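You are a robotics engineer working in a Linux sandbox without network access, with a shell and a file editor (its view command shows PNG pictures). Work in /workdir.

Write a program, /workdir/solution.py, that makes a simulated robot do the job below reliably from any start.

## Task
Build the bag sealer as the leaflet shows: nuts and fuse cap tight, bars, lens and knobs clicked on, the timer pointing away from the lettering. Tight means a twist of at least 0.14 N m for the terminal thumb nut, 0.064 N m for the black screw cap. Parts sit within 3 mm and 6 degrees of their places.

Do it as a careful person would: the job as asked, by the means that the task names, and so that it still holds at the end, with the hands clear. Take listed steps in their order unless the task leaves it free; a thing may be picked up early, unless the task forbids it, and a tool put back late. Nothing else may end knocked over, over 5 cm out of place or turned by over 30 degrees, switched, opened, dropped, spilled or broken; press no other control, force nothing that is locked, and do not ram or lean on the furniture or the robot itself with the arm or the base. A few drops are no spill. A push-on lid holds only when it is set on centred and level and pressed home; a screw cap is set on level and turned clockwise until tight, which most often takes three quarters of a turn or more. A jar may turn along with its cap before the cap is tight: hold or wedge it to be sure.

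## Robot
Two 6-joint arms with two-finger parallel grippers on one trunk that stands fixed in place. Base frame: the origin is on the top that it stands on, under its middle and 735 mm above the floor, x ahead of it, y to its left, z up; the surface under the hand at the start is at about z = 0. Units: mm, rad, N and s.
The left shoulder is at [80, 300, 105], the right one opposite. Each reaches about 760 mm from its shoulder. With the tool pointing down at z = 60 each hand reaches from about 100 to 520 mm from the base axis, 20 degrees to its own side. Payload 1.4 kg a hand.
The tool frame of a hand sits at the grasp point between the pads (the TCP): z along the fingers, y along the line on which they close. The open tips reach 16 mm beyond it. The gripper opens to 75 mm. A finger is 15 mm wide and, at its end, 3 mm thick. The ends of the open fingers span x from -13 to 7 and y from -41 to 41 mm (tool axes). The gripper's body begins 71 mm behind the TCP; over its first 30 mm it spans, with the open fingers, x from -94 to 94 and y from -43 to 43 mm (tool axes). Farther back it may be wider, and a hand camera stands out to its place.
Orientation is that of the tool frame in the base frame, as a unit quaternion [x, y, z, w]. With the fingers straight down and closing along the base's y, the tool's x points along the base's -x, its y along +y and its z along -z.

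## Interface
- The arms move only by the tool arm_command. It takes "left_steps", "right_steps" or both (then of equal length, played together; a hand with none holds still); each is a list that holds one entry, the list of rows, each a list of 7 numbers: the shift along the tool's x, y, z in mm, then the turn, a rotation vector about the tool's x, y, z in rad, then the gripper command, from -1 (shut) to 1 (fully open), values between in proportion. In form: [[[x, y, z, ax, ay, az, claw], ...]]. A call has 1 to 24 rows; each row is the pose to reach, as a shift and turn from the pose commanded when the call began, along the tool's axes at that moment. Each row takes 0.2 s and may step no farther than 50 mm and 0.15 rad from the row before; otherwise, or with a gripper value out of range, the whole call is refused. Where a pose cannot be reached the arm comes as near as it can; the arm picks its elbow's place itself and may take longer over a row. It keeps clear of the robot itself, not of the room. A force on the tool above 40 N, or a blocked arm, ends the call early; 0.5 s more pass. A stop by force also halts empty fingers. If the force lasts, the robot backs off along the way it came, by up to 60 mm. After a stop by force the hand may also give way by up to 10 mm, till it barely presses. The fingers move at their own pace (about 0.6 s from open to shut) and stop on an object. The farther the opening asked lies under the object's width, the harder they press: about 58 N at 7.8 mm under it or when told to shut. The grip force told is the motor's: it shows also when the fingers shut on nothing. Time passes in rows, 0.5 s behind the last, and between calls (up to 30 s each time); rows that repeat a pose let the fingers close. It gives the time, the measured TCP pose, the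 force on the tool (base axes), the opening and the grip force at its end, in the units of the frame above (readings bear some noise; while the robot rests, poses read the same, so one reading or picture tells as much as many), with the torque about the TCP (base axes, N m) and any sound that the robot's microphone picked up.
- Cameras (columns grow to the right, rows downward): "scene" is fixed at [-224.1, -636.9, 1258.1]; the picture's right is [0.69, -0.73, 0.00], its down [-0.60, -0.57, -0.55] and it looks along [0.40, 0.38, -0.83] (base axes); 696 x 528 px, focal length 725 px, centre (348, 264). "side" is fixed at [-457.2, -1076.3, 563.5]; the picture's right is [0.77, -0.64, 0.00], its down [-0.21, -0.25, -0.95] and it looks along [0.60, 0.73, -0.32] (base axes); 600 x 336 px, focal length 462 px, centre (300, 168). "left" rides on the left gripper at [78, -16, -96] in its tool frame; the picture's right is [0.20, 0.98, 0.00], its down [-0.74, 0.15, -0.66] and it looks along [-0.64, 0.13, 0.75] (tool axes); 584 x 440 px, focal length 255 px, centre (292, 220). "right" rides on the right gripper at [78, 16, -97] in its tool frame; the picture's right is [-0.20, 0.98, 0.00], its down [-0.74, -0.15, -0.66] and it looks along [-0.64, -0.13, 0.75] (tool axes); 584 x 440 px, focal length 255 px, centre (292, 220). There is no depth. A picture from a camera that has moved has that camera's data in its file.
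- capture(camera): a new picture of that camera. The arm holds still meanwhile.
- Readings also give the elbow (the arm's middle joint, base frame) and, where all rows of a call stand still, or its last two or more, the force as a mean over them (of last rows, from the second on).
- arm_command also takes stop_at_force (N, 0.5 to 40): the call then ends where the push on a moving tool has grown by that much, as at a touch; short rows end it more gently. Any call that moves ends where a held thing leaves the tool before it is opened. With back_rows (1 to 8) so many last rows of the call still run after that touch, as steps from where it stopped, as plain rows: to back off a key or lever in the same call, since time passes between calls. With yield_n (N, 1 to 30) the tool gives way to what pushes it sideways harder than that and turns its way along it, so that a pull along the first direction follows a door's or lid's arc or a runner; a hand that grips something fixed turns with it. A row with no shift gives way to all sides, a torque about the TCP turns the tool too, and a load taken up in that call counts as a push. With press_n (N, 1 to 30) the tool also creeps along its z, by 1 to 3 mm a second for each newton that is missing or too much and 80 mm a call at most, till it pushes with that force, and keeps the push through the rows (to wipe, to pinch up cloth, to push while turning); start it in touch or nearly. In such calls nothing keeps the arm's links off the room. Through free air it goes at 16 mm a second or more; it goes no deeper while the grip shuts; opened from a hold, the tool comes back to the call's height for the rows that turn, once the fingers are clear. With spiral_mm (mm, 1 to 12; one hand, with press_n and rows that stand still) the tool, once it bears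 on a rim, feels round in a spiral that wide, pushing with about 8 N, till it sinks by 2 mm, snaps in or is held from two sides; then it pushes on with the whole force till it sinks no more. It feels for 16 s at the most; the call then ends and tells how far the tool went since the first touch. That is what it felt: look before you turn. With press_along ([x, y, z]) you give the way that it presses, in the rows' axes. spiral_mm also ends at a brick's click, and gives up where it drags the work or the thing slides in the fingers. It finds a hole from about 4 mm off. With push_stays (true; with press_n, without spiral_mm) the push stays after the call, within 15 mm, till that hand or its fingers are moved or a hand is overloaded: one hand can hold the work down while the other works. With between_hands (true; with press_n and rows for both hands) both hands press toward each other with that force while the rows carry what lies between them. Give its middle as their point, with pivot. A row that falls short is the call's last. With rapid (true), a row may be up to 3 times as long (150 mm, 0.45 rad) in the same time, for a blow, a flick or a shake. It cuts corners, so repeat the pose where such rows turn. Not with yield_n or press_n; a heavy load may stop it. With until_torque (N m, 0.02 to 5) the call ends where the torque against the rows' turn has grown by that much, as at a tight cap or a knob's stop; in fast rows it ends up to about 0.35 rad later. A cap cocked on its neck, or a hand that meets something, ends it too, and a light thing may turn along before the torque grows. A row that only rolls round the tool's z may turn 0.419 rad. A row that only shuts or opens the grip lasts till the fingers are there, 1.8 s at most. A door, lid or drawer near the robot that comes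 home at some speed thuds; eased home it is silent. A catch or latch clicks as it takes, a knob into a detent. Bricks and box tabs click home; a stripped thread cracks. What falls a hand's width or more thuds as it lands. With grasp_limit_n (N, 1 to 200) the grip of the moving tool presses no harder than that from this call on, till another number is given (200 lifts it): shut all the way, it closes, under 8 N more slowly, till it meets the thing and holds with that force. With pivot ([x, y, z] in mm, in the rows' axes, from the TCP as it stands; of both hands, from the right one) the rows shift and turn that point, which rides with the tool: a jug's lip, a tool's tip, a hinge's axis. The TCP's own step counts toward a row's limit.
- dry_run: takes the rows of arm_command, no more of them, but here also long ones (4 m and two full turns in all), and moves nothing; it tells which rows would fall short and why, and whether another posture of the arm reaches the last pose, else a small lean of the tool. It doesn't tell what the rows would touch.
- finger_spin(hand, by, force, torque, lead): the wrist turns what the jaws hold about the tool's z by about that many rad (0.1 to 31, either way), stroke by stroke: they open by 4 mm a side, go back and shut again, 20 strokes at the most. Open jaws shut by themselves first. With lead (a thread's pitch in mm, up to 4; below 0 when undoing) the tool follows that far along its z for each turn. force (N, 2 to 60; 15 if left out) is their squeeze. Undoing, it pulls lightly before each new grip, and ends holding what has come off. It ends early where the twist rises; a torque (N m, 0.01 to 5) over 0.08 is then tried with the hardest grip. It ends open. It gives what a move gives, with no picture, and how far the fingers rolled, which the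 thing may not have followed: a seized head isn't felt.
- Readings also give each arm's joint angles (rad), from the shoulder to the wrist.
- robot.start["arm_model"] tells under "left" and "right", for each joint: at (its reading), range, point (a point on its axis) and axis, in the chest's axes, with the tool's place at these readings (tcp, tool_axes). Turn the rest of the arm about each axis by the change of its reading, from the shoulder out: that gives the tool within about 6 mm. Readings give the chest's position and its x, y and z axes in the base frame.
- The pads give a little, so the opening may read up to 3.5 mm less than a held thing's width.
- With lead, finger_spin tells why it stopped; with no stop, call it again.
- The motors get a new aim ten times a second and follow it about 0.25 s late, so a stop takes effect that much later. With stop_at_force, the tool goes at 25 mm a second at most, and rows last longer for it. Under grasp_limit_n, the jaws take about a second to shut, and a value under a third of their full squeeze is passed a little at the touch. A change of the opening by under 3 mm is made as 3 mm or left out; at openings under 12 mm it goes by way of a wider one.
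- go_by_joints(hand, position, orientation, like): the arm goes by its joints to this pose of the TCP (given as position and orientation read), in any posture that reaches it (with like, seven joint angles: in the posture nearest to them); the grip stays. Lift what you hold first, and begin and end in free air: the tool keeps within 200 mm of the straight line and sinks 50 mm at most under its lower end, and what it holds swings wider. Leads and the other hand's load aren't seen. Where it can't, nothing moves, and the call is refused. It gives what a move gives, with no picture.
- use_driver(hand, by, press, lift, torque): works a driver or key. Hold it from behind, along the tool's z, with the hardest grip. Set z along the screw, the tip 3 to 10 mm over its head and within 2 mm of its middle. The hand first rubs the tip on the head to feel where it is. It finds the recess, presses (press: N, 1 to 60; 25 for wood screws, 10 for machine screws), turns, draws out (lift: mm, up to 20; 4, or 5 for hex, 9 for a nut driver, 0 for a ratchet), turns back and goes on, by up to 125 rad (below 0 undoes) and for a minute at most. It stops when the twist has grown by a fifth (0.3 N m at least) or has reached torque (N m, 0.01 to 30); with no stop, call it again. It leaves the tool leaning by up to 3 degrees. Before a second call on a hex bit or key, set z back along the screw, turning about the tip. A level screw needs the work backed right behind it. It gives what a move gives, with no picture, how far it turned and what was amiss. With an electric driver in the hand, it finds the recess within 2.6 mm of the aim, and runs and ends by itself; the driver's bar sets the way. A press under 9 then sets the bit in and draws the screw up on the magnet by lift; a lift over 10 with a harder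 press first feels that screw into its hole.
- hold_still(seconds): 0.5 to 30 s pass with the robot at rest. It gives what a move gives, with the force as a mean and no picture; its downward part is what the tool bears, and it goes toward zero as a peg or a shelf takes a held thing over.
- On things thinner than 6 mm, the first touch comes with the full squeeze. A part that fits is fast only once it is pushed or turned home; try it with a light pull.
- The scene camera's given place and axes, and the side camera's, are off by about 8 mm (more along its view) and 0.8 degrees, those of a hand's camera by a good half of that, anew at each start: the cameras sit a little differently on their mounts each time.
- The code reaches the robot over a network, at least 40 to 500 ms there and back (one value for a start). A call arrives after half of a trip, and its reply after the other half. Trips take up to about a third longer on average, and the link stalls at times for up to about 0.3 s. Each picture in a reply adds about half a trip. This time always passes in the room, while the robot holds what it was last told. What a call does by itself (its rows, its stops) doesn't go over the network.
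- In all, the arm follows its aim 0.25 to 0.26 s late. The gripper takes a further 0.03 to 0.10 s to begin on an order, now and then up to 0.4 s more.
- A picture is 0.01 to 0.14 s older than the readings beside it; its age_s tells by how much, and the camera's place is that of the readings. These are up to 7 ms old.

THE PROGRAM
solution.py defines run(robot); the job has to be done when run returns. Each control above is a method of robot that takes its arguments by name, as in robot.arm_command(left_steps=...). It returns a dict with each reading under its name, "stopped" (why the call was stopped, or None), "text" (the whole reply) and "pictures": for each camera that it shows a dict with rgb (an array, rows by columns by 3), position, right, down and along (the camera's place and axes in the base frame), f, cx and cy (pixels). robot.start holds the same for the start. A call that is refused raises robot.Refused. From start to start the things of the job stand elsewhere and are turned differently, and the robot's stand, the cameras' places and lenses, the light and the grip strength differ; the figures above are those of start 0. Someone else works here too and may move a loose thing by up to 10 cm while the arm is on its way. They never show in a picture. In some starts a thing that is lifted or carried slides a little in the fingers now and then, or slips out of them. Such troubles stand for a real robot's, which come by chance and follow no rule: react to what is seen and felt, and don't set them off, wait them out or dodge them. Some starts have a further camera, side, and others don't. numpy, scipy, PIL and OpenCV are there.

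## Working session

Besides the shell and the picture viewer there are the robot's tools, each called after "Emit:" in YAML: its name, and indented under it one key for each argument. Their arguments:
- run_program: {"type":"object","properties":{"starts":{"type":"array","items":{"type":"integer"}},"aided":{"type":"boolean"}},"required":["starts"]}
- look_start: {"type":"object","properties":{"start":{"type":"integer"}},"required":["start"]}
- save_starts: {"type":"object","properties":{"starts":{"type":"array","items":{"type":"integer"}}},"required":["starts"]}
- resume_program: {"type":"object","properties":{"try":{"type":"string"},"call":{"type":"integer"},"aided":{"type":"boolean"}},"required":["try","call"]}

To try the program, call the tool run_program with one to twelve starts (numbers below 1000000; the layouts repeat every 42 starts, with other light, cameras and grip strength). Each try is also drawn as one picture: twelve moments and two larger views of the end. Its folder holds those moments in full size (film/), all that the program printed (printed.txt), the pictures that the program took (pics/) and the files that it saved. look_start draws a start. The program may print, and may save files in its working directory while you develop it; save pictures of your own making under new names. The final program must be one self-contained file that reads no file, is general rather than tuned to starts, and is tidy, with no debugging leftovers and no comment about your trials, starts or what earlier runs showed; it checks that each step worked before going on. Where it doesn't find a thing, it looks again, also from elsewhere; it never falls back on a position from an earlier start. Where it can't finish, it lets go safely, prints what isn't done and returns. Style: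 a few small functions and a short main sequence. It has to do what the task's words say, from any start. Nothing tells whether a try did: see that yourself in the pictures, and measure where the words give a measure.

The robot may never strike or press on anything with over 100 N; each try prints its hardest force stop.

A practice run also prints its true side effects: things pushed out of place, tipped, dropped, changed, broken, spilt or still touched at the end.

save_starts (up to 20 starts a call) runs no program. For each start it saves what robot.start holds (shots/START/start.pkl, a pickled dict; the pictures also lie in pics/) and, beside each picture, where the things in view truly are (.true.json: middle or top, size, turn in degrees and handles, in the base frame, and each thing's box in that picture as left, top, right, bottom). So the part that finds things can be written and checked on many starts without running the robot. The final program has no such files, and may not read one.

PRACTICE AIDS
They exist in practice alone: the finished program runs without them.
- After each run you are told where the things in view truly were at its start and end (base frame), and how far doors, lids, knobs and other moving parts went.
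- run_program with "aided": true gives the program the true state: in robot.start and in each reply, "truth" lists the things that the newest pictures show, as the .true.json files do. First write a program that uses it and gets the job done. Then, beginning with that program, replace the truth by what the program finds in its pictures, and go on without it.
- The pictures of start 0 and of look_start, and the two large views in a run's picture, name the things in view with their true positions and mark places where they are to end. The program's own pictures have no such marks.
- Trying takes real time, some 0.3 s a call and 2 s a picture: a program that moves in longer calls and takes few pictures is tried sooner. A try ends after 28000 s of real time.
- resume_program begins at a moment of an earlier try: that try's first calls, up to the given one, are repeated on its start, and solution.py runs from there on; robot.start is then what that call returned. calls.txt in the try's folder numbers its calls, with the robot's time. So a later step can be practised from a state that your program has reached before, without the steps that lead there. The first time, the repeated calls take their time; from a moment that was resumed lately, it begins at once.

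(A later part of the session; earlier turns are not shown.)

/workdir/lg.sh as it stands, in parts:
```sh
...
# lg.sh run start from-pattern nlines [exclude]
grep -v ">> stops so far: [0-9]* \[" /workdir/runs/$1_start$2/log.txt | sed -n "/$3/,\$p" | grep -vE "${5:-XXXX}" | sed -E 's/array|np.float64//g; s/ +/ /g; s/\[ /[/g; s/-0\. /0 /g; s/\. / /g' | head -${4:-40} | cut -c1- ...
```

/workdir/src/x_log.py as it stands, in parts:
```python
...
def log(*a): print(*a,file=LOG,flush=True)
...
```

Emit:
run_program:
  starts: [0,2,3,4,5,6,7,8,9,10]
  aided: true

```text
start 0: the program ran to its end; ended at 3177 s after 1973 calls; force stops 0; side effects: none; picture: runs/025_start0/film.png
truly, at the start (base frame, mm): sealer body middle [277.0, -54.0, 53.0], turned -83.0 degrees; white insulator bar middle [352.0, 306.0, 14.0], turned -88.0 degrees; heating strip middle [406.0, 308.0, 17.0], turned -88.0 degrees; brown non-stick cover middle [458.0, 309.0, 16.0], turned -88.0 degrees; return spring middle [175.0, 240.0, 21.0], turned 144.0 degrees; sealer arm middle [443.0, 8.0, 31.0], turned -93.0 degrees; red hinge pin middle [310.0, -449.0, 15.0], turned -159.0 degrees; terminal thumb nut middle [236.0, 310.0, 7.0], turned -8.0 degrees; terminal thumb nut middle [470.0, 391.0, 13.0], turned -90.0 degrees; clamp bar middle [405.0, -320.0, 21.0], turned -90.0 degrees; clamp bar middle [453.0, -320.0, 21.0], turned -90.0 degrees; black push knob middle [422.0, -417.0, 23.0], turned -30.0 degrees; black screw cap middle [371.0, -481.0, 11.0], turned -85.0 degrees; orange lamp lens middle [294.0, -335.0, 14.0], turned -166.0 degrees; white timer knob middle [292.0, -382.0, 15.0], turned 78.0 degrees; sealer parts tray middle [374.0, 307.0, 9.0], turned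 -88.0 degrees
truly, at the end (base frame, mm): sealer body middle [277.0, -54.0, 53.0], turned -83.0 degrees; white insulator bar middle [296.0, -120.0, 70.0], turned 97.0 degrees; heating strip middle [296.0, -120.0, 80.0], turned 97.0 degrees; brown non-stick cover middle [296.0, -119.0, 72.0], turned 97.0 degrees; return spring middle [282.0, -5.0, 83.0], turned 29.0 degrees; sealer arm middle [443.0, 8.0, 31.0], turned -93.0 degrees; red hinge pin middle [311.0, -449.0, 15.0], turned -160.0 degrees; terminal thumb nut middle [287.0, -39.0, 89.0], turned 132.0 degrees; clamp bar middle [278.0, -123.0, 79.0], turned -84.0 degrees; clamp bar middle [315.0, -118.0, 79.0], turned -83.0 degrees; black push knob middle [423.0, -418.0, 23.0], turned -30.0 degrees; black screw cap middle [235.0, -19.0, 83.0], turned -134.0 degrees; orange lamp lens middle [238.0, -71.0, 70.0], turned -103.0 degrees; white timer knob middle [233.0, 39.0, 73.0], turned -83.0 degrees; sealer fittings tray middle [367.0, -355.0, 9.0], turned -90.0 degrees; sealer parts tray middle [374.0, 307.0, 9.0], turned -88.0 degrees
Stopped, as the cap could not be mounted. Not done: cap, lever, pin, knob

start 2: the program ran to its end; ended at 2331 s after 1331 calls; force stops 0; side effects: none; picture: runs/025_start2/film.png
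truly, at the start (base frame, mm): sealer body middle [270.0, -28.0, 53.0], turned -93.0 degrees; white insulator bar middle [343.0, 285.0, 14.0], turned -90.0 degrees; heating strip middle [397.0, 285.0, 17.0], turned -90.0 degrees; brown non-stick cover middle [449.0, 285.0, 16.0], turned -90.0 degrees; return spring middle [259.0, 236.0, 27.0], turned 100.0 degrees; sealer arm middle [428.0, -22.0, 31.0], turned -89.0 degrees; red hinge pin middle [363.0, -437.0, 15.0], turned -116.0 degrees; terminal thumb nut middle [267.0, 357.0, 13.0], turned 134.0 degrees; terminal thumb nut middle [494.0, 363.0, 9.0], turned 100.0 degrees; clamp bar middle [405.0, -320.0, 21.0], turned -90.0 degrees; clamp bar middle [358.0, -323.0, 13.0], turned 63.0 degrees; black push knob middle [469.0, -411.0, 23.0], turned -92.0 degrees; black screw cap middle [441.0, -300.0, 18.0], turned -24.0 degrees; orange lamp lens middle [360.0, -241.0, 8.0], turned 9.0 degrees; white timer knob middle [294.0, -441.0, 15.0], turned 80.0 degrees; sealer parts tray middle [365.0, 285.0, 9.0], turned -90.0 degrees
truly, at the end (base frame, mm): sealer body middle [270.0, -28.0, 53.0], turned -92.0 degrees; white insulator bar middle [279.0, -96.0, 70.0], turned -93.0 degrees; heating strip middle [280.0, -95.0, 80.0], turned -93.0 degrees; brown non-stick cover middle [279.0, -96.0, 72.0], turned -93.0 degrees; return spring middle [259.0, 236.0, 27.0], turned 100.0 degrees; sealer arm middle [428.0, -22.0, 31.0], turned -89.0 degrees; red hinge pin middle [363.0, -437.0, 15.0], turned -116.0 degrees; terminal thumb nut middle [276.0, -178.0, 89.0], turned 62.0 degrees; terminal thumb nut middle [283.0, -14.0, 89.0], turned 16.0 degrees; clamp bar middle [298.0, -97.0, 79.0], turned -92.0 degrees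; clamp bar middle [218.0, -132.0, 77.0], turned 91.0 degrees; black push knob middle [469.0, -411.0, 23.0], turned -92.0 degrees; black screw cap middle [443.0, -302.0, 18.0], turned -31.0 degrees; orange lamp lens middle [360.0, -241.0, 8.0], turned 9.0 degrees; white timer knob middle [294.0, -441.0, 15.0], turned 80.0 degrees; sealer fittings tray middle [365.0, -355.0, 9.0], turned -90.0 degrees
Stopped, as the bar could not be mounted. Not done: bar, spring, fuse, timer, lens, cap, lever, pin, knob

start 3: the program ran to its end; ended at 4705 s after 2943 calls; force stops 0; side effects: none; picture: runs/025_start3/film.png
truly, at the start (base frame, mm): sealer body middle [315.0, 116.0, 53.0], turned -94.0 degrees; white insulator bar middle [343.0, 435.0, 14.0], turned -90.0 degrees; heating strip middle [397.0, 435.0, 17.0], turned -90.0 degrees; brown non-stick cover middle [449.0, 435.0, 16.0], turned -90.0 degrees; return spring middle [139.0, 406.0, 21.0], turned -42.0 degrees; sealer arm middle [438.0, 95.0, 31.0], turned -95.0 degrees; red hinge pin middle [280.0, -247.0, 15.0], turned 120.0 degrees; fuse middle [285.0, -140.0, 22.0], turned -90.0 degrees; terminal thumb nut middle [228.0, 509.0, 7.0], turned -61.0 degrees; terminal thumb nut middle [341.0, 551.0, 9.0], turned -168.0 degrees; clamp bar middle [392.0, -184.0, 13.0], turned 92.0 degrees; clamp bar middle [453.0, -170.0, 21.0], turned -90.0 degrees; black push knob middle [431.0, -278.0, 23.0], turned 92.0 degrees; black screw cap middle [297.0, -185.0, 18.0], turned -122.0 degrees; orange lamp lens middle [285.0, -293.0, 14.0], turned 176.0 degrees; white timer knob middle [340.0, -121.0, 15.0], turned 155.0 degrees
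truly, at the end (base frame, mm): sealer body middle [315.0, 116.0, 53.0], turned -94.0 degrees; white insulator bar middle [322.0, 47.0, 70.0], turned 86.0 degrees; heating strip middle [322.0, 48.0, 80.0], turned 86.0 degrees; brown non-stick cover middle [323.0, 48.0, 72.0], turned 86.0 degrees; sealer arm middle [328.0, 142.0, 118.0], turned -95.0 degrees; red hinge pin middle [332.0, 266.0, 92.0], turned -94.0 degrees; fuse middle [281.0, 159.0, 78.0], turned -48.0 degrees; terminal thumb nut middle [316.0, -34.0, 89.0], turned -1.0 degrees; clamp bar middle [303.0, 49.0, 79.0], turned 86.0 degrees; clamp bar middle [341.0, 46.0, 79.0], turned -94.0 degrees; black push knob middle [317.0, 12.0, 162.0], turned 178.0 degrees; black screw cap middle [281.0, 159.0, 83.0], turned -163.0 degrees; orange lamp lens middle [274.0, 107.0, 70.0], turned -96.0 degrees; white timer knob middle [289.0, 216.0, 73.0], turned -95.0 degrees; sealer parts tray middle [365.0, 435.0, 9.0], turned -90.0 degrees; sealer fittings tray middle [365.0, -205.0, 9.0], turned -90.0 degrees

start 4: the program ran to its end; ended at 2578 s after 1590 calls; force stops 0; side effects: none; picture: runs/025_start4/film.png
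truly, at the start (base frame, mm): sealer body middle [292.0, -21.0, 53.0], turned -98.0 degrees; white insulator bar middle [343.0, 285.0, 14.0], turned -90.0 degrees; heating strip middle [397.0, 285.0, 17.0], turned -90.0 degrees; brown non-stick cover middle [449.0, 285.0, 16.0], turned -90.0 degrees; return spring middle [285.0, 198.0, 27.0], turned 77.0 degrees; sealer arm middle [417.0, 0.0, 31.0], turned -89.0 degrees; red hinge pin middle [379.0, -441.0, 15.0], turned -77.0 degrees; terminal thumb nut middle [273.0, 348.0, 13.0], turned -36.0 degrees; terminal thumb nut middle [494.0, 260.0, 9.0], turned 24.0 degrees; clamp bar middle [400.0, -338.0, 21.0], turned -77.0 degrees; clamp bar middle [447.0, -327.0, 21.0], turned -77.0 degrees; black push knob middle [456.0, -423.0, 23.0], turned -77.0 degrees; black screw cap middle [374.0, -398.0, 18.0], turned -92.0 degrees; orange lamp lens middle [340.0, -293.0, 14.0], turned -171.0 degrees; white timer knob middle [313.0, -339.0, 15.0], turned -164.0 degrees; sealer parts tray middle [365.0, 285.0, 9.0], turned -90.0 degrees
truly, at the end (base frame, mm): sealer body middle [292.0, -21.0, 53.0], turned -98.0 degrees; white insulator bar middle [295.0, -90.0, 70.0], turned -98.0 degrees; heating strip middle [295.0, -90.0, 80.0], turned -98.0 degrees; brown non-stick cover middle [295.0, -90.0, 72.0], turned -98.0 degrees; return spring middle [310.0, 25.0, 83.0], turned -5.0 degrees; sealer arm middle [417.0, 0.0, 31.0], turned -89.0 degrees; red hinge pin middle [379.0, -441.0, 15.0], turned -77.0 degrees; terminal thumb nut middle [305.0, -9.0, 89.0], turned -116.0 degrees; terminal thumb nut middle [284.0, -172.0, 89.0], turned -90.0 degrees; clamp bar middle [276.0, -88.0, 79.0], turned 82.0 degrees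; clamp bar middle [313.0, -93.0, 79.0], turned 82.0 degrees; black push knob middle [456.0, -423.0, 23.0], turned -77.0 degrees; black screw cap middle [260.0, 23.0, 83.0], turned 168.0 degrees; orange lamp lens middle [251.0, -28.0, 72.0], turned -128.0 degrees; white timer knob middle [272.0, 80.0, 73.0], turned -99.0 degrees; sealer fittings tray middle [369.0, -381.0, 9.0], turned -77.0 degrees
Stopped, as the cap could not be mounted. Not done: cap, lever, pin, knob

start 5: the program ran to its end; ended at 2866 s after 1407 calls; force stops 0; side effects: none; picture: runs/025_start5/film.png
truly, at the start (base frame, mm): sealer body middle [325.0, 133.0, 53.0], turned -91.0 degrees; white insulator bar middle [363.0, 461.0, 14.0], turned -84.0 degrees; heating strip middle [416.0, 467.0, 17.0], turned -84.0 degrees; brown non-stick cover middle [468.0, 472.0, 16.0], turned -84.0 degrees; return spring middle [142.0, 347.0, 21.0], turned 77.0 degrees; sealer arm middle [463.0, 124.0, 31.0], turned -86.0 degrees; red hinge pin middle [333.0, -289.0, 15.0], turned 107.0 degrees; fuse middle [276.0, -127.0, 22.0], turned -93.0 degrees; terminal thumb nut middle [278.0, 496.0, 13.0], turned 95.0 degrees; terminal thumb nut middle [469.0, 388.0, 13.0], turned 29.0 degrees; clamp bar middle [394.0, -163.0, 21.0], turned -93.0 degrees; clamp bar middle [442.0, -165.0, 21.0], turned -93.0 degrees; black push knob middle [425.0, -276.0, 23.0], turned 129.0 degrees; black screw cap middle [253.0, -265.0, 18.0], turned 176.0 degrees; orange lamp lens middle [303.0, -214.0, 14.0], turned -96.0 degrees; white timer knob middle [252.0, -193.0, 15.0], turned -92.0 degrees
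truly, at the end (base frame, mm): sealer body middle [325.0, 133.0, 53.0], turned -91.0 degrees; white insulator bar middle [335.0, 65.0, 70.0], turned 89.0 degrees; heating strip middle [336.0, 64.0, 80.0], turned 90.0 degrees; brown non-stick cover middle [336.0, 64.0, 72.0], turned 89.0 degrees; return spring middle [142.0, 347.0, 21.0], turned 77.0 degrees; sealer arm middle [463.0, 124.0, 31.0], turned -86.0 degrees; red hinge pin middle [333.0, -289.0, 15.0], turned 107.0 degrees; terminal thumb nut middle [337.0, 146.0, 89.0], turned 1.0 degrees; terminal thumb nut middle [334.0, -17.0, 89.0], turned -177.0 degrees; clamp bar middle [317.0, 65.0, 79.0], turned -91.0 degrees; clamp bar middle [355.0, 64.0, 79.0], turned -91.0 degrees; black push knob middle [425.0, -276.0, 23.0], turned 129.0 degrees; black screw cap middle [252.0, -263.0, 18.0], turned 105.0 degrees; orange lamp lens middle [303.0, -214.0, 14.0], turned -96.0 degrees; white timer knob middle [252.0, -193.0, 15.0], turned -92.0 degrees; sealer parts tray middle [384.0, 463.0, 9.0], turned -84.0 degrees
Stopped, as the spring could not be mounted. Not done: spring, fuse, timer, lens, cap, lever, pin, knob

start 6: the program ran to its end; ended at 2929 s after 1781 calls; force stops 0; side effects: none; picture: runs/025_start6/film.png
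truly, at the start (base frame, mm): sealer body middle [279.0, 63.0, 53.0], turned -89.0 degrees; white insulator bar middle [364.0, 400.0, 14.0], turned -84.0 degrees; heating strip middle [417.0, 405.0, 17.0], turned -84.0 degrees; brown non-stick cover middle [470.0, 365.0, 16.0], turned -82.0 degrees; return spring middle [285.0, 276.0, 21.0], turned -128.0 degrees; sealer arm middle [409.0, 42.0, 31.0], turned -81.0 degrees; red hinge pin middle [309.0, -335.0, 15.0], turned 19.0 degrees; fuse middle [265.0, -205.0, 22.0], turned -87.0 degrees; terminal thumb nut middle [282.0, 417.0, 13.0], turned -80.0 degrees; terminal thumb nut middle [484.0, 474.0, 13.0], turned -19.0 degrees; clamp bar middle [387.0, -229.0, 21.0], turned -88.0 degrees; clamp bar middle [435.0, -227.0, 21.0], turned -88.0 degrees; black push knob middle [441.0, -352.0, 23.0], turned 136.0 degrees; black screw cap middle [268.0, -260.0, 21.0], turned -88.0 degrees; orange lamp lens middle [563.0, -265.0, 8.0], turned -164.0 degrees; white timer knob middle [342.0, -236.0, 15.0], turned -115.0 degrees
truly, at the end (base frame, mm): sealer body middle [279.0, 63.0, 53.0], turned -89.0 degrees; heating strip middle [293.0, -4.0, 80.0], turned 92.0 degrees; brown non-stick cover middle [294.0, -4.0, 72.0], turned 91.0 degrees; sealer arm middle [291.0, 91.0, 118.0], turned -88.0 degrees; red hinge pin middle [281.0, 214.0, 92.0], turned -90.0 degrees; terminal thumb nut middle [295.0, -87.0, 91.0], turned 124.0 degrees; clamp bar middle [312.0, -4.0, 79.0], turned -89.0 degrees; clamp bar middle [274.0, -5.0, 79.0], turned -89.0 degrees; black push knob middle [294.0, -40.0, 163.0], turned -164.0 degrees; black screw cap middle [241.0, 102.0, 83.0], turned 50.0 degrees; orange lamp lens middle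 [240.0, 50.0, 70.0], turned -90.0 degrees; white timer knob middle [244.0, 160.0, 73.0], turned -91.0 degrees; sealer parts tray middle [385.0, 402.0, 9.0], turned -84.0 degrees; sealer fittings tray middle [348.0, -265.0, 9.0], turned -88.0 degrees; yellow t-shirt middle [199.0, 786.0, 35.0], its own corners (two of the hem, then the upper outer ends) [[223.0, 726.0, 1.0], [176.0, 777.0, 1.0], [210.0, 892.0, 1.0], [238.0, 811.0, 1.0]], the middle of its top edge [220.0, 802.0, 77.0], 17% lying open; arm rest middle [408.0, 53.0, 10.0], turned -81.0 degrees

start 7: the program ran to its end; ended at 4627 s after 2500 calls; force stops 0; side effects: none; picture: runs/025_start7/film.png
truly, at the start (base frame, mm): sealer body middle [245.0, 127.0, 53.0], turned 92.0 degrees; white insulator bar middle [343.0, 435.0, 14.0], turned -90.0 degrees; heating strip middle [397.0, 435.0, 17.0], turned -90.0 degrees; brown non-stick cover middle [449.0, 435.0, 16.0], turned -90.0 degrees; return spring middle [209.0, 351.0, 21.0], turned -32.0 degrees; sealer arm middle [441.0, 92.0, 31.0], turned -86.0 degrees; red hinge pin middle [346.0, -247.0, 15.0], turned 130.0 degrees; terminal thumb nut middle [256.0, 512.0, 13.0], turned -164.0 degrees; terminal thumb nut middle [494.0, 410.0, 9.0], turned 25.0 degrees; clamp bar middle [401.0, -185.0, 21.0], turned -91.0 degrees; clamp bar middle [449.0, -185.0, 21.0], turned -91.0 degrees; black push knob middle [434.0, -280.0, 23.0], turned -91.0 degrees; black screw cap middle [264.0, -169.0, 17.0], turned 78.0 degrees; orange lamp lens middle [263.0, -253.0, 14.0], turned 50.0 degrees; white timer knob middle [334.0, -147.0, 15.0], turned -142.0 degrees; sealer fittings tray middle [360.0, -219.0, 9.0], turned -91.0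 degrees
truly, at the end (base frame, mm): sealer body middle [245.0, 127.0, 53.0], turned 92.0 degrees; white insulator bar middle [230.0, 195.0, 70.0], turned 92.0 degrees; heating strip middle [230.0, 195.0, 80.0], turned 92.0 degrees; brown non-stick cover middle [231.0, 195.0, 72.0], turned 92.0 degrees; return spring middle [234.0, 80.0, 83.0], turned -26.0 degrees; sealer arm middle [232.0, 82.0, 114.0], turned 92.0 degrees; red hinge pin middle [346.0, -247.0, 15.0], turned 130.0 degrees; terminal thumb nut middle [227.0, 277.0, 89.0], turned 99.0 degrees; terminal thumb nut middle [233.0, 113.0, 89.0], turned -17.0 degrees; clamp bar middle [249.0, 195.0, 79.0], turned 92.0 degrees; black push knob middle [434.0, -280.0, 23.0], turned -91.0 degrees; white timer knob middle [281.0, 30.0, 73.0], turned 93.0 degrees; sealer parts tray middle [365.0, 435.0, 9.0], turned -90.0 degrees; sealer fittings tray middle [360.0, -219.0, 9.0], turned -91.0 degrees; arm rest middle [440.0, 103.0, 10.0], turned -86.0 degrees; bag sealer leaflet middle [599.0, 160.0, 133.0], turned -90.0 degrees
Stopped, as the lever could not be mounted. Not done: lever, pin, knob

start 8: the program ran to its end; ended at 2406 s after 1435 calls; force stops 0; side effects: none; picture: runs/025_start8/film.png
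truly, at the start (base frame, mm): sealer body middle [216.0, 81.0, 53.0], turned -74.0 degrees; white insulator bar middle [293.0, 392.0, 14.0], turned -90.0 degrees; heating strip middle [347.0, 393.0, 17.0], turned -90.0 degrees; brown non-stick cover middle [399.0, 393.0, 16.0], turned -90.0 degrees; return spring middle [216.0, 311.0, 27.0], turned 60.0 degrees; sealer arm middle [365.0, 100.0, 31.0], turned -88.0 degrees; red hinge pin middle [262.0, -350.0, 15.0], turned 114.0 degrees; terminal thumb nut middle [420.0, 482.0, 13.0], turned -99.0 degrees; terminal thumb nut middle [218.0, 458.0, 13.0], turned 2.0 degrees; clamp bar middle [327.0, -213.0, 21.0], turned -80.0 degrees; clamp bar middle [375.0, -204.0, 21.0], turned -80.0 degrees; black push knob middle [398.0, -301.0, 23.0], turned 65.0 degrees; black screw cap middle [282.0, -275.0, 18.0], turned -175.0 degrees; orange lamp lens middle [199.0, -333.0, 14.0], turned 128.0 degrees; white timer knob middle [229.0, -262.0, 15.0], turned 15.0 degrees; sealer fittings tray middle [294.0, -254.0, 9.0], turned -80.0 degrees
truly, at the end (base frame, mm): sealer body middle [216.0, 81.0, 53.0], turned -74.0 degrees; white insulator bar middle [247.0, 19.0, 70.0], turned 106.0 degrees; heating strip middle [247.0, 19.0, 80.0], turned 106.0 degrees; brown non-stick cover middle [247.0, 20.0, 72.0], turned 106.0 degrees; return spring middle [215.0, 129.0, 83.0], turned 90.0 degrees; sealer arm middle [220.0, 110.0, 118.0], turned -74.0 degrees; red hinge pin middle [180.0, 227.0, 92.0], turned -74.0 degrees; terminal thumb nut middle [224.0, 97.0, 89.0], turned 113.0 degrees; terminal thumb nut middle [269.0, -60.0, 89.0], turned -85.0 degrees; clamp bar middle [265.0, 24.0, 79.0], turned -74.0 degrees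; clamp bar middle [229.0, 13.0, 79.0], turned -74.0 degrees; black push knob middle [255.0, -16.0, 162.0], turned 141.0 degrees; black screw cap middle [170.0, 109.0, 83.0], turned -105.0 degrees; orange lamp lens middle [181.0, 58.0, 70.0], turned -55.0 degrees; white timer knob middle [158.0, 166.0, 73.0], turned -73.0 degrees; sealer parts tray middle [315.0, 392.0, 9.0], turned -90.0 degrees

start 9: the program ran to its end; ended at 3476 s after 1892 calls; force stops 0; side effects: none; picture: runs/025_start9/film.png
truly, at the start (base frame, mm): sealer body middle [248.0, 74.0, 53.0], turned -86.0 degrees; white insulator bar middle [346.0, 400.0, 14.0], turned -90.0 degrees; heating strip middle [400.0, 401.0, 17.0], turned -90.0 degrees; brown non-stick cover middle [453.0, 375.0, 16.0], turned 74.0 degrees; return spring middle [200.0, 322.0, 21.0], turned -178.0 degrees; sealer arm middle [399.0, 65.0, 31.0], turned -99.0 degrees; red hinge pin middle [335.0, -354.0, 14.0], turned 33.0 degrees; terminal thumb nut middle [261.0, 475.0, 13.0], turned 96.0 degrees; terminal thumb nut middle [293.0, 400.0, 13.0], turned -90.0 degrees; clamp bar middle [405.0, -220.0, 21.0], turned -90.0 degrees; clamp bar middle [453.0, -220.0, 21.0], turned -90.0 degrees; black push knob middle [440.0, -315.0, 23.0], turned -90.0 degrees; black screw cap middle [346.0, -268.0, 18.0], turned 87.0 degrees; orange lamp lens middle [192.0, -219.0, 8.0], turned 105.0 degrees; white timer knob middle [343.0, -215.0, 15.0], turned -90.0 degrees; sealer fittings tray middle [365.0, -255.0, 9.0], turned -90.0 degrees
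truly, at the end (base frame, mm): sealer body middle [248.0, 72.0, 53.0], turned -86.0 degrees; white insulator bar middle [264.0, 5.0, 70.0], turned 94.0 degrees; heating strip middle [264.0, 4.0, 80.0], turned 94.0 degrees; brown non-stick cover middle [264.0, 4.0, 72.0], turned -86.0 degrees; return spring middle [200.0, 322.0, 21.0], turned -178.0 degrees; sealer arm middle [399.0, 65.0, 31.0], turned -99.0 degrees; red hinge pin middle [335.0, -354.0, 14.0], turned 33.0 degrees; terminal thumb nut middle [259.0, 86.0, 89.0], turned -102.0 degrees; terminal thumb nut middle [270.0, -77.0, 89.0], turned 177.0 degrees; clamp bar middle [405.0, -220.0, 21.0], turned -90.0 degrees; clamp bar middle [283.0, 6.0, 80.0], turned -86.0 degrees; black push knob middle [440.0, -315.0, 23.0], turned -90.0 degrees; black screw cap middle [346.0, -268.0, 18.0], turned 160.0 degrees; orange lamp lens middle [192.0, -219.0, 8.0], turned 105.0 degrees; white timer knob middle [343.0, -215.0, 15.0], turned -90.0 degrees; sealer parts tray middle [368.0, 401.0, 9.0], turned -89.0 degrees
Stopped, as the bar could not be mounted. Not done: bar, bar, spring, fuse, timer, lens, cap, lever, pin, knob

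start 10: the program ran to its end; ended at 4271 s after 2692 calls; force stops 0; side effects: none; picture: runs/025_start10/film.png
truly, at the start (base frame, mm): sealer body middle [247.0, -32.0, 53.0], turned -78.0 degrees; white insulator bar middle [343.0, 285.0, 14.0], turned -90.0 degrees; heating strip middle [397.0, 285.0, 17.0], turned -90.0 degrees; brown non-stick cover middle [449.0, 285.0, 16.0], turned -90.0 degrees; return spring middle [206.0, 234.0, 21.0], turned -62.0 degrees; sealer arm middle [386.0, -19.0, 31.0], turned -92.0 degrees; red hinge pin middle [236.0, -446.0, 15.0], turned 128.0 degrees; fuse middle [248.0, -282.0, 22.0], turned -90.0 degrees; terminal thumb nut middle [256.0, 309.0, 13.0], turned 52.0 degrees; terminal thumb nut middle [494.0, 374.0, 9.0], turned -164.0 degrees; clamp bar middle [324.0, -329.0, 13.0], turned -139.0 degrees; clamp bar middle [417.0, -311.0, 21.0], turned -90.0 degrees; black push knob middle [432.0, -404.0, 23.0], turned -74.0 degrees; black screw cap middle [249.0, -337.0, 21.0], turned -90.0 degrees; orange lamp lens middle [349.0, -490.0, 8.0], turned 136.0 degrees; white timer knob middle [324.0, -261.0, 15.0], turned 60.0 degrees
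truly, at the end (base frame, mm): sealer body middle [248.0, -32.0, 53.0], turned -78.0 degrees; white insulator bar middle [272.0, -96.0, 70.0], turned -78.0 degrees; heating strip middle [272.0, -96.0, 80.0], turned -78.0 degrees; brown non-stick cover middle [272.0, -95.0, 72.0], turned -78.0 degrees; return spring middle [250.0, 17.0, 83.0], turned 113.0 degrees; sealer arm middle [253.0, -3.0, 118.0], turned -79.0 degrees; red hinge pin middle [223.0, 117.0, 92.0], turned -79.0 degrees; fuse middle [203.0, 0.0, 78.0], turned -48.0 degrees; terminal thumb nut middle [256.0, -16.0, 89.0], turned -159.0 degrees; clamp bar middle [255.0, -100.0, 79.0], turned -78.0 degrees; clamp bar middle [291.0, -92.0, 79.0], turned 102.0 degrees; black push knob middle [278.0, -131.0, 162.0], turned -17.0 degrees; black screw cap middle [203.0, 0.0, 83.0], turned 41.0 degrees; orange lamp lens middle [211.0, -51.0, 70.0], turned 80.0 degrees; white timer knob middle [195.0, 58.0, 73.0], turned -79.0 degrees; sealer fittings tray middle [329.0, -347.0, 9.0], turned -90.0 degrees
```

```bash
cd /workdir && cat > ov.sh <<'E'
#!/bin/bash
# overview of a run: time per part and troubles
r=$1; shift
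for d in $(ls -d runs/${r}_start* | sort -V); do s=${d##*start}; if [ $# -gt 0 ] && ! [[ " $* " == *" $s "* ]]; then continue; fi
echo "#$s: $(grep -E '^==|TROUBLE|^end|NOT FOUND|SLID|^  lined|^plan' $d/log.txt | awk '/^==/{printf " |%s@%d",$2,$4; next} /^end/{printf " |END@%d cpu%d",$3,$5; next} /TROUBLE/{$1=""; gsub(/ the /," "); printf " !%s!",substr($0,1,44); next} /NOT FOUND/{printf " ?%s",$2; next} /SLID/{printf "~"; next} /lined/{printf "."; next} /^plan/{printf " %s",substr($3,1,1)}')"; done
E
chmod +x ov.sh; ./ov.sh 025
```

```text
#0:  |insulator@0 ?nut l..~~. |strip@304 l. |nut@400 l. |nut@704 ?nut ! nut is not to be seen! l. |cover@1234 l.. |bar@1319 r. |bar@1441 r. |spring@1485 l. |fuse@1547 r. |timer@1646 r. |lens@1748 r. |cap@1806 r r. ! right arm was stopped: stopped in row 21 (r! ! right arm was stopped: stopped in row 21 (r! ! right arm was stopped: stopped in row 20 (r! ! right arm was stopped: stopped in row 17 (r! ! right arm was stopped: stopped in row 20 (r! ! right arm was stopped: stopped in row 20 (r! ! right arm was stopped: stopped in row 20 (r! ! right arm was stopped: stopped in row 21 (r! ! right arm was stopped: stopped in row 20 (r! ! right arm was stopped: stopped in row 24 (r! |END@3176 cpu378
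#2:  |insulator@0 ?bar l. |strip@204 l. |nut@318 l. |nut@628 l. |cover@923 l. |bar@1013 r. |bar@1078 ?bar ! bar is not to be seen! ?bar ! bar is not to be seen! ?bar ! bar is not to be seen! ?bar ! bar is not to be seen! ?bar ! bar is not to be seen! ?bar ! bar is not to be seen! ?bar ! bar is not to be seen! ?bar ! bar is not to be seen! ?bar ! bar is not to be seen! ?bar ! bar is not to be seen! r r ! bar is not where it was! |END@2330 cpu360
#3:  |insulator@0 ?bar l. |strip@167 l. |nut@216 l ! nut is not where it was! ?bar l. |nut@687 l. ! nut does not come tight! ! nut does not come tight! |cover@1241 l. |bar@1351 r~. |bar@1433 r l ! bar is not where it was! r. |spring@1631 l. |fuse@1685 l. |timer@1754 l. |lens@1796 r. |cap@1846 r l. |lever@2075 l.~..~... ! lever does not go in! l...~.~~.. ! lever does not go in! l ! fingers did not get round lever! l~...~~... ! lever does not go in! l. |pin@4480 r. |knob@4611 r. |END@4705 cpu382
#4:  |insulator@0 l. |strip@174 l. |nut@225 l. |nut@527 l. |cover@815 l. |bar@900 r. |bar@961 r. |spring@1029 l. |fuse@1070 r. |timer@1135 r. |lens@1192 r~. |cap@1244 r r. ! left arm was stopped: stopped in row 24 (le! ! left arm was stopped: stopped in row 22 (le! ! left arm was stopped: stopped in row 22 (le! ! left arm was stopped: stopped in row 24 (le! ! left arm was stopped: stopped in row 22 (le! ! left arm was stopped: stopped in row 22 (le! ! left arm was stopped: stopped in row 24 (le! ! left arm was stopped: stopped in row 24 (le! ! left arm was stopped: stopped in row 24 (le! ! left arm was stopped: stopped in row 24 (le! |END@2577 cpu297
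#5:  |insulator@0 l. |strip@213 l. |nut@285 l. |nut@587 l. |cover@897 l. |bar@1012 r. |bar@1145 r. |spring@1237 r ! right arm was stopped: out of reach! r ! right arm was stopped: out of reach! r ! right arm was stopped: out of reach! r ! right arm was stopped: out of reach! r ! right arm was stopped: out of reach! r ! right arm was stopped: out of reach! r ! right arm was stopped: out of reach! r ! right arm was stopped: out of reach! r ! right arm was stopped: out of reach! r ! right arm was stopped: out of reach! r ! right arm was stopped: out of reach! r ! right arm was stopped: out of reach! |END@2865 cpu397
#6:  |insulator@0 l....~~.. ! insulator does not go in! l....~~.. ! insulator does not go in! l... |strip@992 l. |nut@1058 l. |nut@1328 l. ! nut does not come tight! |cover@1672 l. |bar@1775 r~~. |bar@1891 r. |spring@1939 l~... |fuse@2090 r. |timer@2218 r. |lens@2287 r. |cap@2366 r.. |lever@2555 l.. |pin@2734 r~. |knob@2841 r. |END@2929 cpu233
#7:  |insulator@0 l. |strip@184 l. |nut@246 l.~ |nut@563 l. |cover@860 l. |bar@914 r. |bar@1090 r ! fingers did not shut on bar alone! r l. |spring@1384 l ! fingers did not get round spring! l...~... ! spring does not go in! l..... |fuse@2161 r. l. |timer@2267 r. |lens@2341 r. |cap@2403 r l r l. |lever@2706 l l..~~..~. ! left arm was stopped: out of reach! l ! no hand can get lever to its place! ?lever ! lever is not to be seen! ?lever ! lever is not to be seen! ?lever ! lever is not to be seen! ?lever ! lever is not to be seen! ?lever ! lever is not to be seen! ?lever ! lever is not to be seen! ?lever ! lever is not to be seen! ?lever ! lever is not to be seen! ?lever ! lever is not to be seen! |END@4626 cpu549
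#8:  |insulator@0 l. |strip@181 l. |nut@269 l. |nut@530 l. |cover@799 l..~. |bar@919 r. |bar@1032 r. |spring@1152 l. |fuse@1222 r~. |timer@1268 r. |lens@1352 r. |cap@1446 r r. l. |lever@1795 l.~~... r.~ |pin@2221 r. |knob@2341 r. |END@2405 cpu204
#9:  |insulator@0 l. |strip@187 l. |nut@253 l. |nut@560 l. ! right arm was stopped: stopped in row 15 (r! ! right arm was stopped: stopped in row 15 (r! ! right arm was stopped: stopped in row 15 (r! ! right arm was stopped: stopped in row 15 (r! ! right arm was stopped: stopped in row 16 (r! ! right arm was stopped: stopped in row 16 (r! ! right arm was stopped: stopped in row 20 (r! ! right arm was stopped: stopped in row 16 (r! |cover@2029 l. |bar@2143 r ! right arm was stopped: stopped in row 4 (ri! ?bar ! bar is not to be seen! ?bar ! bar is not to be seen! ?bar ! bar is not to be seen! ?bar ! bar is not to be seen! ?timer l ! no hand can get bar to its place! l ! no hand can get bar to its place! l ! no hand can get bar to its place! l ! no hand can get bar to its place! l ! no hand can get bar to its place! l ! no hand can get bar to its place! l ! no hand can get bar to its place! |END@3475 cpu465
#10:  |insulator@0 l. |strip@172 l. |nut@241 l. |nut@539 l. |cover@838 l. |bar@907 r. |bar@1011 r r r. |spring@1180 l. |fuse@1252 r. |timer@1299 r. |lens@1358 r r r r. |cap@1547 r. ! left arm was stopped: stopped in row 23 (le! ! left arm was stopped: stopped in row 19 (le! ! left arm was stopped: stopped in row 24 (le! ! left arm was stopped: stopped in row 19 (le! ! left arm was stopped: stopped in row 24 (le! ! left arm was stopped: stopped in row 24 (le! ! left arm was stopped: stopped in row 24 (le! ! left arm was stopped: stopped in row 24 (le! |lever@2717 l...... ! lever does not go in! l...~..~~. ! lever does not go in!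 r. |pin@4109 r. |knob@4174 r.. |END@4270 cpu356
```

```bash
cd /workdir && for s in 0 4 10 9; do echo "## $s"; grep -E "TROUBLE" runs/025_start$s/log.txt | sed -n '2p' | cut -c1-200; done; grep -n -m1 "stopped in row" runs/025_start4/log.txt; awk '/== cap/{f=1} f&&/^stroke/{g=1} g{print; n++} n>34{exit}' runs/025_start4/log.txt | grep -vE "still|down|bore|RES|tray|way|calibr|leaflet|^body" | cut -c1-200
```

```text
## 0
TROUBLE the right arm was stopped: stopped in row 21 (right hand): the held thing left the tool; the commanded pose is now the measured one
## 4
TROUBLE the left arm was stopped: stopped in row 22 (left hand): the held thing left the tool; the commanded pose is now the measured one
## 10
TROUBLE the left arm was stopped: stopped in row 19 (left hand): the held thing left the tool; the commanded pose is now the measured one
## 9
TROUBLE the right arm was stopped: stopped in row 15 (right hand): the held thing left the tool; the commanded pose is now the measured one
596:      >> stopped in row 24 (left hand): the held thing left the tool; the commanded pose is now the measured one []
stroke left 180.0 lean 15
    locate 0.58 [ 1.6 -0.  -0.1 -0.5  0.3  0. ]
    locate 0.56 [-0.5  0.1 -0.6  0.3  0.1 -0.2]
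    settled 3 1.5 [1.3] extra 
  stroke 35 gap 21.9 32.6 torque [-0.16, -0.37, 0.05] F [-5.6, 5.4, -0.5] lag [ -4.8  18.3 -10.2  11.8 -38.6 -42.2] t 1397.0
    settled 1 0.8 [-1.2] extra 
  stroke 35 gap 21.9 30.1 torque [0.24, 0.01, 0.1] F [-3.6, 3.9, -0.6] lag [ -4.1  24.9 -12.2  17.2 -29.5 -48.5] t 1412.4
    settled 2 1.2 [-0.7] extra 
  stroke 35 gap 21.9 32.1 torque [-0.06, -0.2, 0.06] F [-4.3, 4.1, -0.2] lag [ -2.2  20.8  -7.8   7.9 -29.  -28.3] t 1428.5
    settled 2 0.3 [-1.] extra 
  stroke 35 gap 21.9 31.9 torque [0.17, 0.0, 0.12] F [-3.7, 4.3, 0.2] lag [ -3.8  24.4 -12.3  14.1 -37.6 -46.3] t 1444.6
    settled 2 1.2 [-1.5] extra 
      >> stopped in row 24 (left hand): the held thing left the tool; the commanded pose is now the measured one []
      >> stopped (left hand): the held thing left the tool; the commanded pose is now the measured one []
TROUBLE the left arm was stopped: stopped in row 24 (left hand): the held thing left the tool; the commanded pose is now the measured one
stroke left 180.0 lean 15
```

```bash
cd /workdir && grep -nE "stroke|inspect|TRUE nut|TROUBLE|==" runs/025_start6/log.txt | awk '/== nut/{f=1} /== cover/{exit} f' | cut -c1-190 | sed 's/np.float64//; s/array//' | tail -42
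```

```text
584:== nut t 1058.4 cpu 165
608:  TRUE nut (([0.2, 0.2, 5.6]), 0, (25.0))
610:  TRUE nut (([0.2, 0.2, 5.6]), 0, (25.0))
612:  inspect 0.49 0.47 [-0.7 -0.1  5.8 -0.2  0.3  0. ] [-1.4 -0.2  6.3 -0.1  1.1  0.4]
613:  TRUE nut (([0.2, 0.2, 5.6]), 0, (25.0))
614:stroke left 180.0 lean 0
618:  stroke 50 gap 19.7 50.9 torque [-0.2, -0.12, 0.08] F [4.2, -2.9, 2.5] lag [  9.5 -15.2  11.7  -1.3  -0.4 -46.4] t 1120.7
620:  stroke 50 gap 19.7 51.1 torque [-0.16, -0.13, 0.08] F [4.8, -2.6, 2.0] lag [  8.5 -15.7   9.6   1.   -0.3 -47.4] t 1138.7
622:  stroke 50 gap 19.7 51.2 torque [-0.08, -0.16, 0.11] F [3.5, -3.8, 2.7] lag [  6.8 -22.9  16.5  -2.8  -0.3 -51.8] t 1153.6
624:  stroke 50 gap 19.7 51.0 torque [-0.2, -0.02, 0.07] F [3.6, -2.9, 2.7] lag [  9.  -16.5  15.2  -4.1   1.6 -48. ] t 1168.3
626:  stroke 50 gap 19.7 51.2 torque [-0.16, -0.18, 0.11] F [3.3, -2.9, 1.5] lag [  8.3 -19.3  15.9  -5.6  -2.4 -50.3] t 1183.1
628:  stroke 50 gap 19.7 50.8 torque [-0.12, 0.02, 0.09] F [4.9, -3.1, 2.8] lag [  8.4 -16.5  20.   -8.8   1.6 -44.5] t 1201.1
630:  stroke 50 gap 19.7 51.5 torque [-0.1, -0.12, 0.09] F [3.7, -2.9, 0.6] lag [  8.8 -18.8  10.    1.3   1.5 -46.9] t 1217.5
632:  stroke 50 gap 19.4 50.9 torque [-0.18, -0.09, 0.1] F [3.9, -3.0, 3.4] lag [  7.4 -20.2  19.2  -6.2  -0.1 -51.2] t 1232.2
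634:  stroke 50 gap 19.7 51.0 torque [-0.18, -0.1, 0.1] F [4.2, -2.8, 3.3] lag [  7.9 -16.3  14.3  -3.5  -0.3 -47.9] t 1247.0
636:  stroke 50 gap 19.7 51.2 torque [-0.14, -0.05, 0.09] F [4.8, -3.1, 2.8] lag [  8.4 -18.3  15.4  -4.5   1.7 -47.3] t 1261.7
638:  stroke 50 gap 19.4 50.8 torque [-0.15, -0.07, 0.11] F [4.7, -3.9, 2.8] lag [  7.1 -18.2  15.   -0.1   3.6 -51.4] t 1279.8
640:  stroke 50 gap 19.7 50.8 torque [-0.01, -0.07, 0.1] F [4.4, -4.3, 2.4] lag [  6.3 -21.1  15.   -3.3  -0.4 -45.1] t 1294.5
642:  stroke 50 gap 19.7 51.0 torque [-0.04, 0.11, 0.47] F [5.3, -4.5, 3.1] lag [ 12.5 -15.   13.4   4.5   5.  -84.4] t 1310.9
644:  stroke 50 gap 19.7 50.6 torque [0.02, 0.12, 0.46] F [4.6, -5.9, 2.3] lag [  9.8 -13.8   9.2  10.    2.8 -85.8] t 1325.6
646:  inspect 0.62 0.62 [-0.   0.1 -0.2  1.6  1.   0. ] [-0.5  1.2  0.8  4.   1.9 -0.2]
647:  TRUE nut (([0.2, 0.2, 0.6]), 0, (-17.0))
648:== nut t 1328.8 cpu 170
672:  TRUE nut (([0.3, 1.4, 5.6]), 0, (-50.0))
674:  TRUE nut (([0.3, 1.4, 5.6]), 0, (-50.0))
676:  inspect 0.67 0.65 [-0.8 -0.1  5.5 -0.5  0.3 -0.1] [-0.4 -0.1  5.2 -1.2  0.2  0.2]
677:  TRUE nut (([0.3, 1.4, 5.6]), 0, (-50.0))
678:stroke right 180.0 lean 7
682:  stroke 50 gap 19.4 50.7 torque [0.44, 0.2, 0.35] F [-1.4, -3.0, 2.3] lag [-0.6 18.2  0.5 28.3 37.9 71.4] t 1412.3
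684:  stroke 50 gap 19.4 50.9 torque [0.53, 0.26, 0.28] F [-0.4, -2.4, 3.0] lag [-2.2 18.8 -1.3 28.3 41.4 61.2] t 1430.6
686:  inspect 0.31 0.60 [ 0.8 -0.1  0.4  0.5  0.2  0. ] [-0.8 -0.8  4.7 -2.8  2.5 -1. ]
687:  TRUE nut (([0.3, 1.4, 4.6]), 0, (-33.0))
688:TROUBLE the nut does not come tight
734:stroke right 180.0 lean 7
738:  stroke 50 gap 19.7 51.7 torque [0.48, -0.01, 0.19] F [-2.9, -3.6, 2.5] lag [ 2.  26.6 -8.1 29.1 29.  57.8] t 1563.7
740:  stroke 50 gap 20.1 51.0 torque [0.46, 0.17, 0.2] F [-1.3, -4.3, 3.9] lag [ 0.7 24.8 -5.7 27.6 30.8 60.6] t 1593.3
742:  stroke 50 gap 19.4 50.9 torque [0.05, 0.62, 0.75] F [-2.9, -1.8, 0.8] lag [-13.6  16.1 -10.3  13.8  61.1 110.8] t 1623.1
744:  stroke 50 gap 19.7 50.8 torque [0.34, 0.17, 0.16] F [-2.2, -3.9, 2.7] lag [-0.  23.2 -3.  25.8 24.8 59.8] t 1639.5
746:  stroke 50 gap 19.4 51.2 torque [0.0, 0.57, 0.75] F [-3.0, -1.4, -0.3] lag [-14.3  14.4  -7.7  10.   61.  108.1] t 1668.9
748:  inspect 0.59 0.61 [ 1.4  0.   0.5 -0.6 -0.1 -0.1] [ 0.  -0.8  2.1 -3.1  0.4 -0. ]
749:  TRUE nut (([-0.7,  1.4,  2.6]), 0, (-147.0))
```

```bash
cd /workdir && sed -n '678,688p;734,749p' runs/025_start6/log.txt | cut -c1-200; echo; awk '/== nut/{n++} n==2' runs/025_start3/log.txt | grep -E "stroke|inspect|TRUE nut|TROUBLE|== |locate|settled" | awk '/^stroke/{f=1} /== cover/{exit} f' | cut -c1-170 | sed 's/np.float64//; s/array//' | head -50
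```

```text
stroke right 180.0 lean 7
    locate 0.58 [ 0.8 -0.3  1.2 -0.8  0.6 -0.2]
    locate 0.62 [ 0.   0.7 -1.7  0.1  0.   0. ]
    settled 2 1.4 [-1.1] extra 
  stroke 50 gap 19.4 50.7 torque [0.44, 0.2, 0.35] F [-1.4, -3.0, 2.3] lag [-0.6 18.2  0.5 28.3 37.9 71.4] t 1412.3
    settled 3 1.1 [-0.4] extra 
  stroke 50 gap 19.4 50.9 torque [0.53, 0.26, 0.28] F [-0.4, -2.4, 3.0] lag [-2.2 18.8 -1.3 28.3 41.4 61.2] t 1430.6
    locate 0.72 [-0.3 -0.3  0.8  0.1 -0.4  0. ]
  inspect 0.31 0.60 [ 0.8 -0.1  0.4  0.5  0.2  0. ] [-0.8 -0.8  4.7 -2.8  2.5 -1. ]
  TRUE nut (array([0.3, 1.4, 4.6]), 0, np.float64(-33.0))
TROUBLE the nut does not come tight
stroke right 180.0 lean 7
    locate 0.64 [-0.5 -1.3 -0.1 -0.7  0.9 -0.7]
    locate 0.63 [-0.1  0.7 -0.5 -0.1 -0.   0.3]
    settled 2 1.3 [-1.4] extra 
  stroke 50 gap 19.7 51.7 torque [0.48, -0.01, 0.19] F [-2.9, -3.6, 2.5] lag [ 2.  26.6 -8.1 29.1 29.  57.8] t 1563.7
    settled 9 2.8 [-0.1] extra [[0, -3, 0, 0, 26, 1], [0, 0, -4, 17, 0, 0], [0, 0, 0, -4, 10, 0], [0, 0, 0, 24, 0, -4]]
  stroke 50 gap 20.1 51.0 torque [0.46, 0.17, 0.2] F [-1.3, -4.3, 3.9] lag [ 0.7 24.8 -5.7 27.6 30.8 60.6] t 1593.3
    settled 9 2.1 [-0.1] extra [[0, -2, 0, 0, 30, -2], [0, 0, -3, 18, 0, 0], [0, 0, 0, -4, 17, 0], [4, 0, 0, 44, 0, -4]]
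  stroke 50 gap 19.4 50.9 torque [0.05, 0.62, 0.75] F [-2.9, -1.8, 0.8] lag [-13.6  16.1 -10.3  13.8  61.1 110.8] t 1623.1
    settled 2 1.4 [-1.8] extra 
  stroke 50 gap 19.7 50.8 torque [0.34, 0.17, 0.16] F [-2.2, -3.9, 2.7] lag [-0.  23.2 -3.  25.8 24.8 59.8] t 1639.5
    settled 9 2.6 [0.1] extra [[0, 2, 0, 0, 21, -3], [6, 0, 1, 26, 0, 3], [0, 0, 0, -4, 27, 0], [6, 0, 0, 56, 0, -4]]
  stroke 50 gap 19.4 51.2 torque [0.0, 0.57, 0.75] F [-3.0, -1.4, -0.3] lag [-14.3  14.4  -7.7  10.   61.  108.1] t 1668.9
    locate 0.74 [ 1.6 -0.2  0.8 -0.1 -0.6  0. ]
  inspect 0.59 0.61 [ 1.4  0.   0.5 -0.6 -0.1 -0.1] [ 0.  -0.8  2.1 -3.1  0.4 -0. ]
  TRUE nut (array([-0.7,  1.4,  2.6]), 0, np.float64(-147.0))

stroke right 180.0 lean 15
    locate 0.68 [-0.7 -2.9  0.2 -0.3  0.  -0.4]
    locate 0.65 [-0.5 -0.3 -0.  -0.1  0.1  0.3]
    settled 0 0.8 [-1.3] extra 
  stroke 50 gap 20.0 45.2 torque [0.12, 0.01, 0.08] F [-4.3, -6.7, -0.8] lag [  6.8  33.5 -16.9   7.5  14.   52.9] t 756.5
    settled 1 0.7 [0.4] extra 
  stroke 50 gap 19.8 44.1 torque [0.29, 0.09, 0.1] F [-4.8, -6.8, -0.1] lag [  6.7  25.6 -12.7   1.1  21.5  53.6] t 771.1
    settled 0 0.9 [0.9] extra 
  stroke 50 gap 19.5 45.3 torque [0.35, -0.01, 0.09] F [-5.4, -8.1, -0.3] lag [  7.1  30.1 -18.1   7.7  16.2  50.6] t 784.1
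    settled 1 0.8 [0.3] extra 
  stroke 50 gap 20.0 45.6 torque [0.13, 0.05, 0.1] F [-4.7, -6.6, -0.4] lag [  7.4  31.5 -19.3   6.9  20.4  50.6] t 798.7
    settled 1 0.4 [-0.] extra 
  stroke 50 gap 20.0 45.7 torque [0.38, 0.0, 0.06] F [-4.5, -7.7, 0.3] lag [ 7.2 22.9 -7.7 -4.4 21.7 49.3] t 813.4
    settled 0 1.2 [0.5] extra 
  stroke 50 gap 19.5 44.5 torque [0.44, -0.09, 0.13] F [-4.0, -7.6, 0.1] lag [  7.5  27.6 -14.8   5.3  15.1  52.8] t 826.4
    settled 2 0.9 [0.1] extra 
  stroke 50 gap 19.8 45.3 torque [0.15, 0.13, 0.1] F [-3.9, -6.5, 0.1] lag [  6.9  24.3 -10.9  -0.1  17.   45.5] t 842.6
    settled 1 0.3 [0.9] extra 
  stroke 50 gap 20.0 46.0 torque [0.45, 0.11, 0.16] F [-3.5, -7.7, 0.7] lag [  8.7  25.7 -13.5   2.4  24.4  51.6] t 857.3
    settled 0 1.0 [1.2] extra 
  stroke 50 gap 19.5 44.7 torque [0.24, 0.14, 0.15] F [-3.2, -7.1, 0.2] lag [  8.6  23.7 -11.3  -1.1  20.5  46.8] t 870.4
    settled 1 0.8 [0.5] extra 
  stroke 50 gap 19.8 45.1 torque [0.25, 0.12, 0.11] F [-4.2, -7.1, -0.4] lag [  7.7  32.1 -22.3  10.7  23.3  55.2] t 885.3
    settled 1 0.3 [0.7] extra 
  stroke 50 gap 19.8 45.4 torque [0.18, 0.09, 0.08] F [-4.6, -6.9, -0.5] lag [  7.6  29.6 -17.7   6.4  21.7  50.6] t 899.7
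    settled 1 0.9 [0.4] extra 
  stroke 50 gap 19.8 45.2 torque [0.17, 0.13, 0.09] F [-4.1, -7.1, -0.6] lag [  7.7  27.1 -14.3   3.5  20.8  50.5] t 914.2
    settled 1 0.2 [-0.1] extra 
  stroke 50 gap 19.5 44.6 torque [0.31, -0.04, 0.39] F [-4.4, -7.4, 0.0] lag [  4.6  30.5 -18.6  13.9   9.2  75.8] t 929.0
    settled 1 0.4 [0.7] extra 
  stroke 50 gap 19.8 45.8 torque [0.17, 0.07, 0.28] F [-3.6, -7.7, 0.4] lag [  4.3  27.1 -14.4   9.    6.5  68.7] t 943.4
    locate 0.53 [ 1.4  1.8  1.6 -0.1 -0.6  0.2]
  inspect 0.40 0.66 [ 0.2 -2.1  0.1 -0.6  1.   0.1] [ 0.4 -2.5  0.3  1.3  1.6  0.5]
  TRUE nut (([-0.4, -0.5,  0.6]), 0, (96.0))
TROUBLE the nut does not come tight
stroke right 180.0 lean 7
    locate 0.68 [-1.1 -2.   0.3 -0.   0.  -0.3]
    locate 0.66 [ 0.  -0.6 -0.7  0.2 -0.   0.2]
    settled 0 0.9 [-0.5] extra 
  stroke 50 gap 19.5 43.7 torque [0.21, 0.01, 0.39] F [4.8, 4.7, 3.3] lag [ -0.7 -20.1  25.8   6.7  -3.4  74.7] t 1076.0
    settled 3 1.0 [0.6] extra 
  stroke 50 gap 19.5 43.5 torque [0.14, 0.06, 0.38] F [6.7, 4.5, 4.0] lag [ -2.1 -20.9  26.8   3.7  -7.9  63. ] t 1095.2
    locate 0.41 [ 2.2 -0.3  0.8  0.   0.  -0.2]
  inspect 0.19 0.66 [-0.3 -0.2 -0.1 -0.  -0.2  0.1] [ 4.  -4.6 -0.3 -2.   2.1  2.3]
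  TRUE nut (([-0.4, -0.5,  0.6]), 0, (94.0))
TROUBLE the nut does not come tight
stroke right 180.0 lean 7
    locate 0.67 [-1.4 -1.7  0.9 -0.2 -0.2 -0.4]
    locate 0.66 [-0.3 -0.6 -0.  -0.  -0.   0. ]
    settled 0 1.0 [-2.] extra 
```

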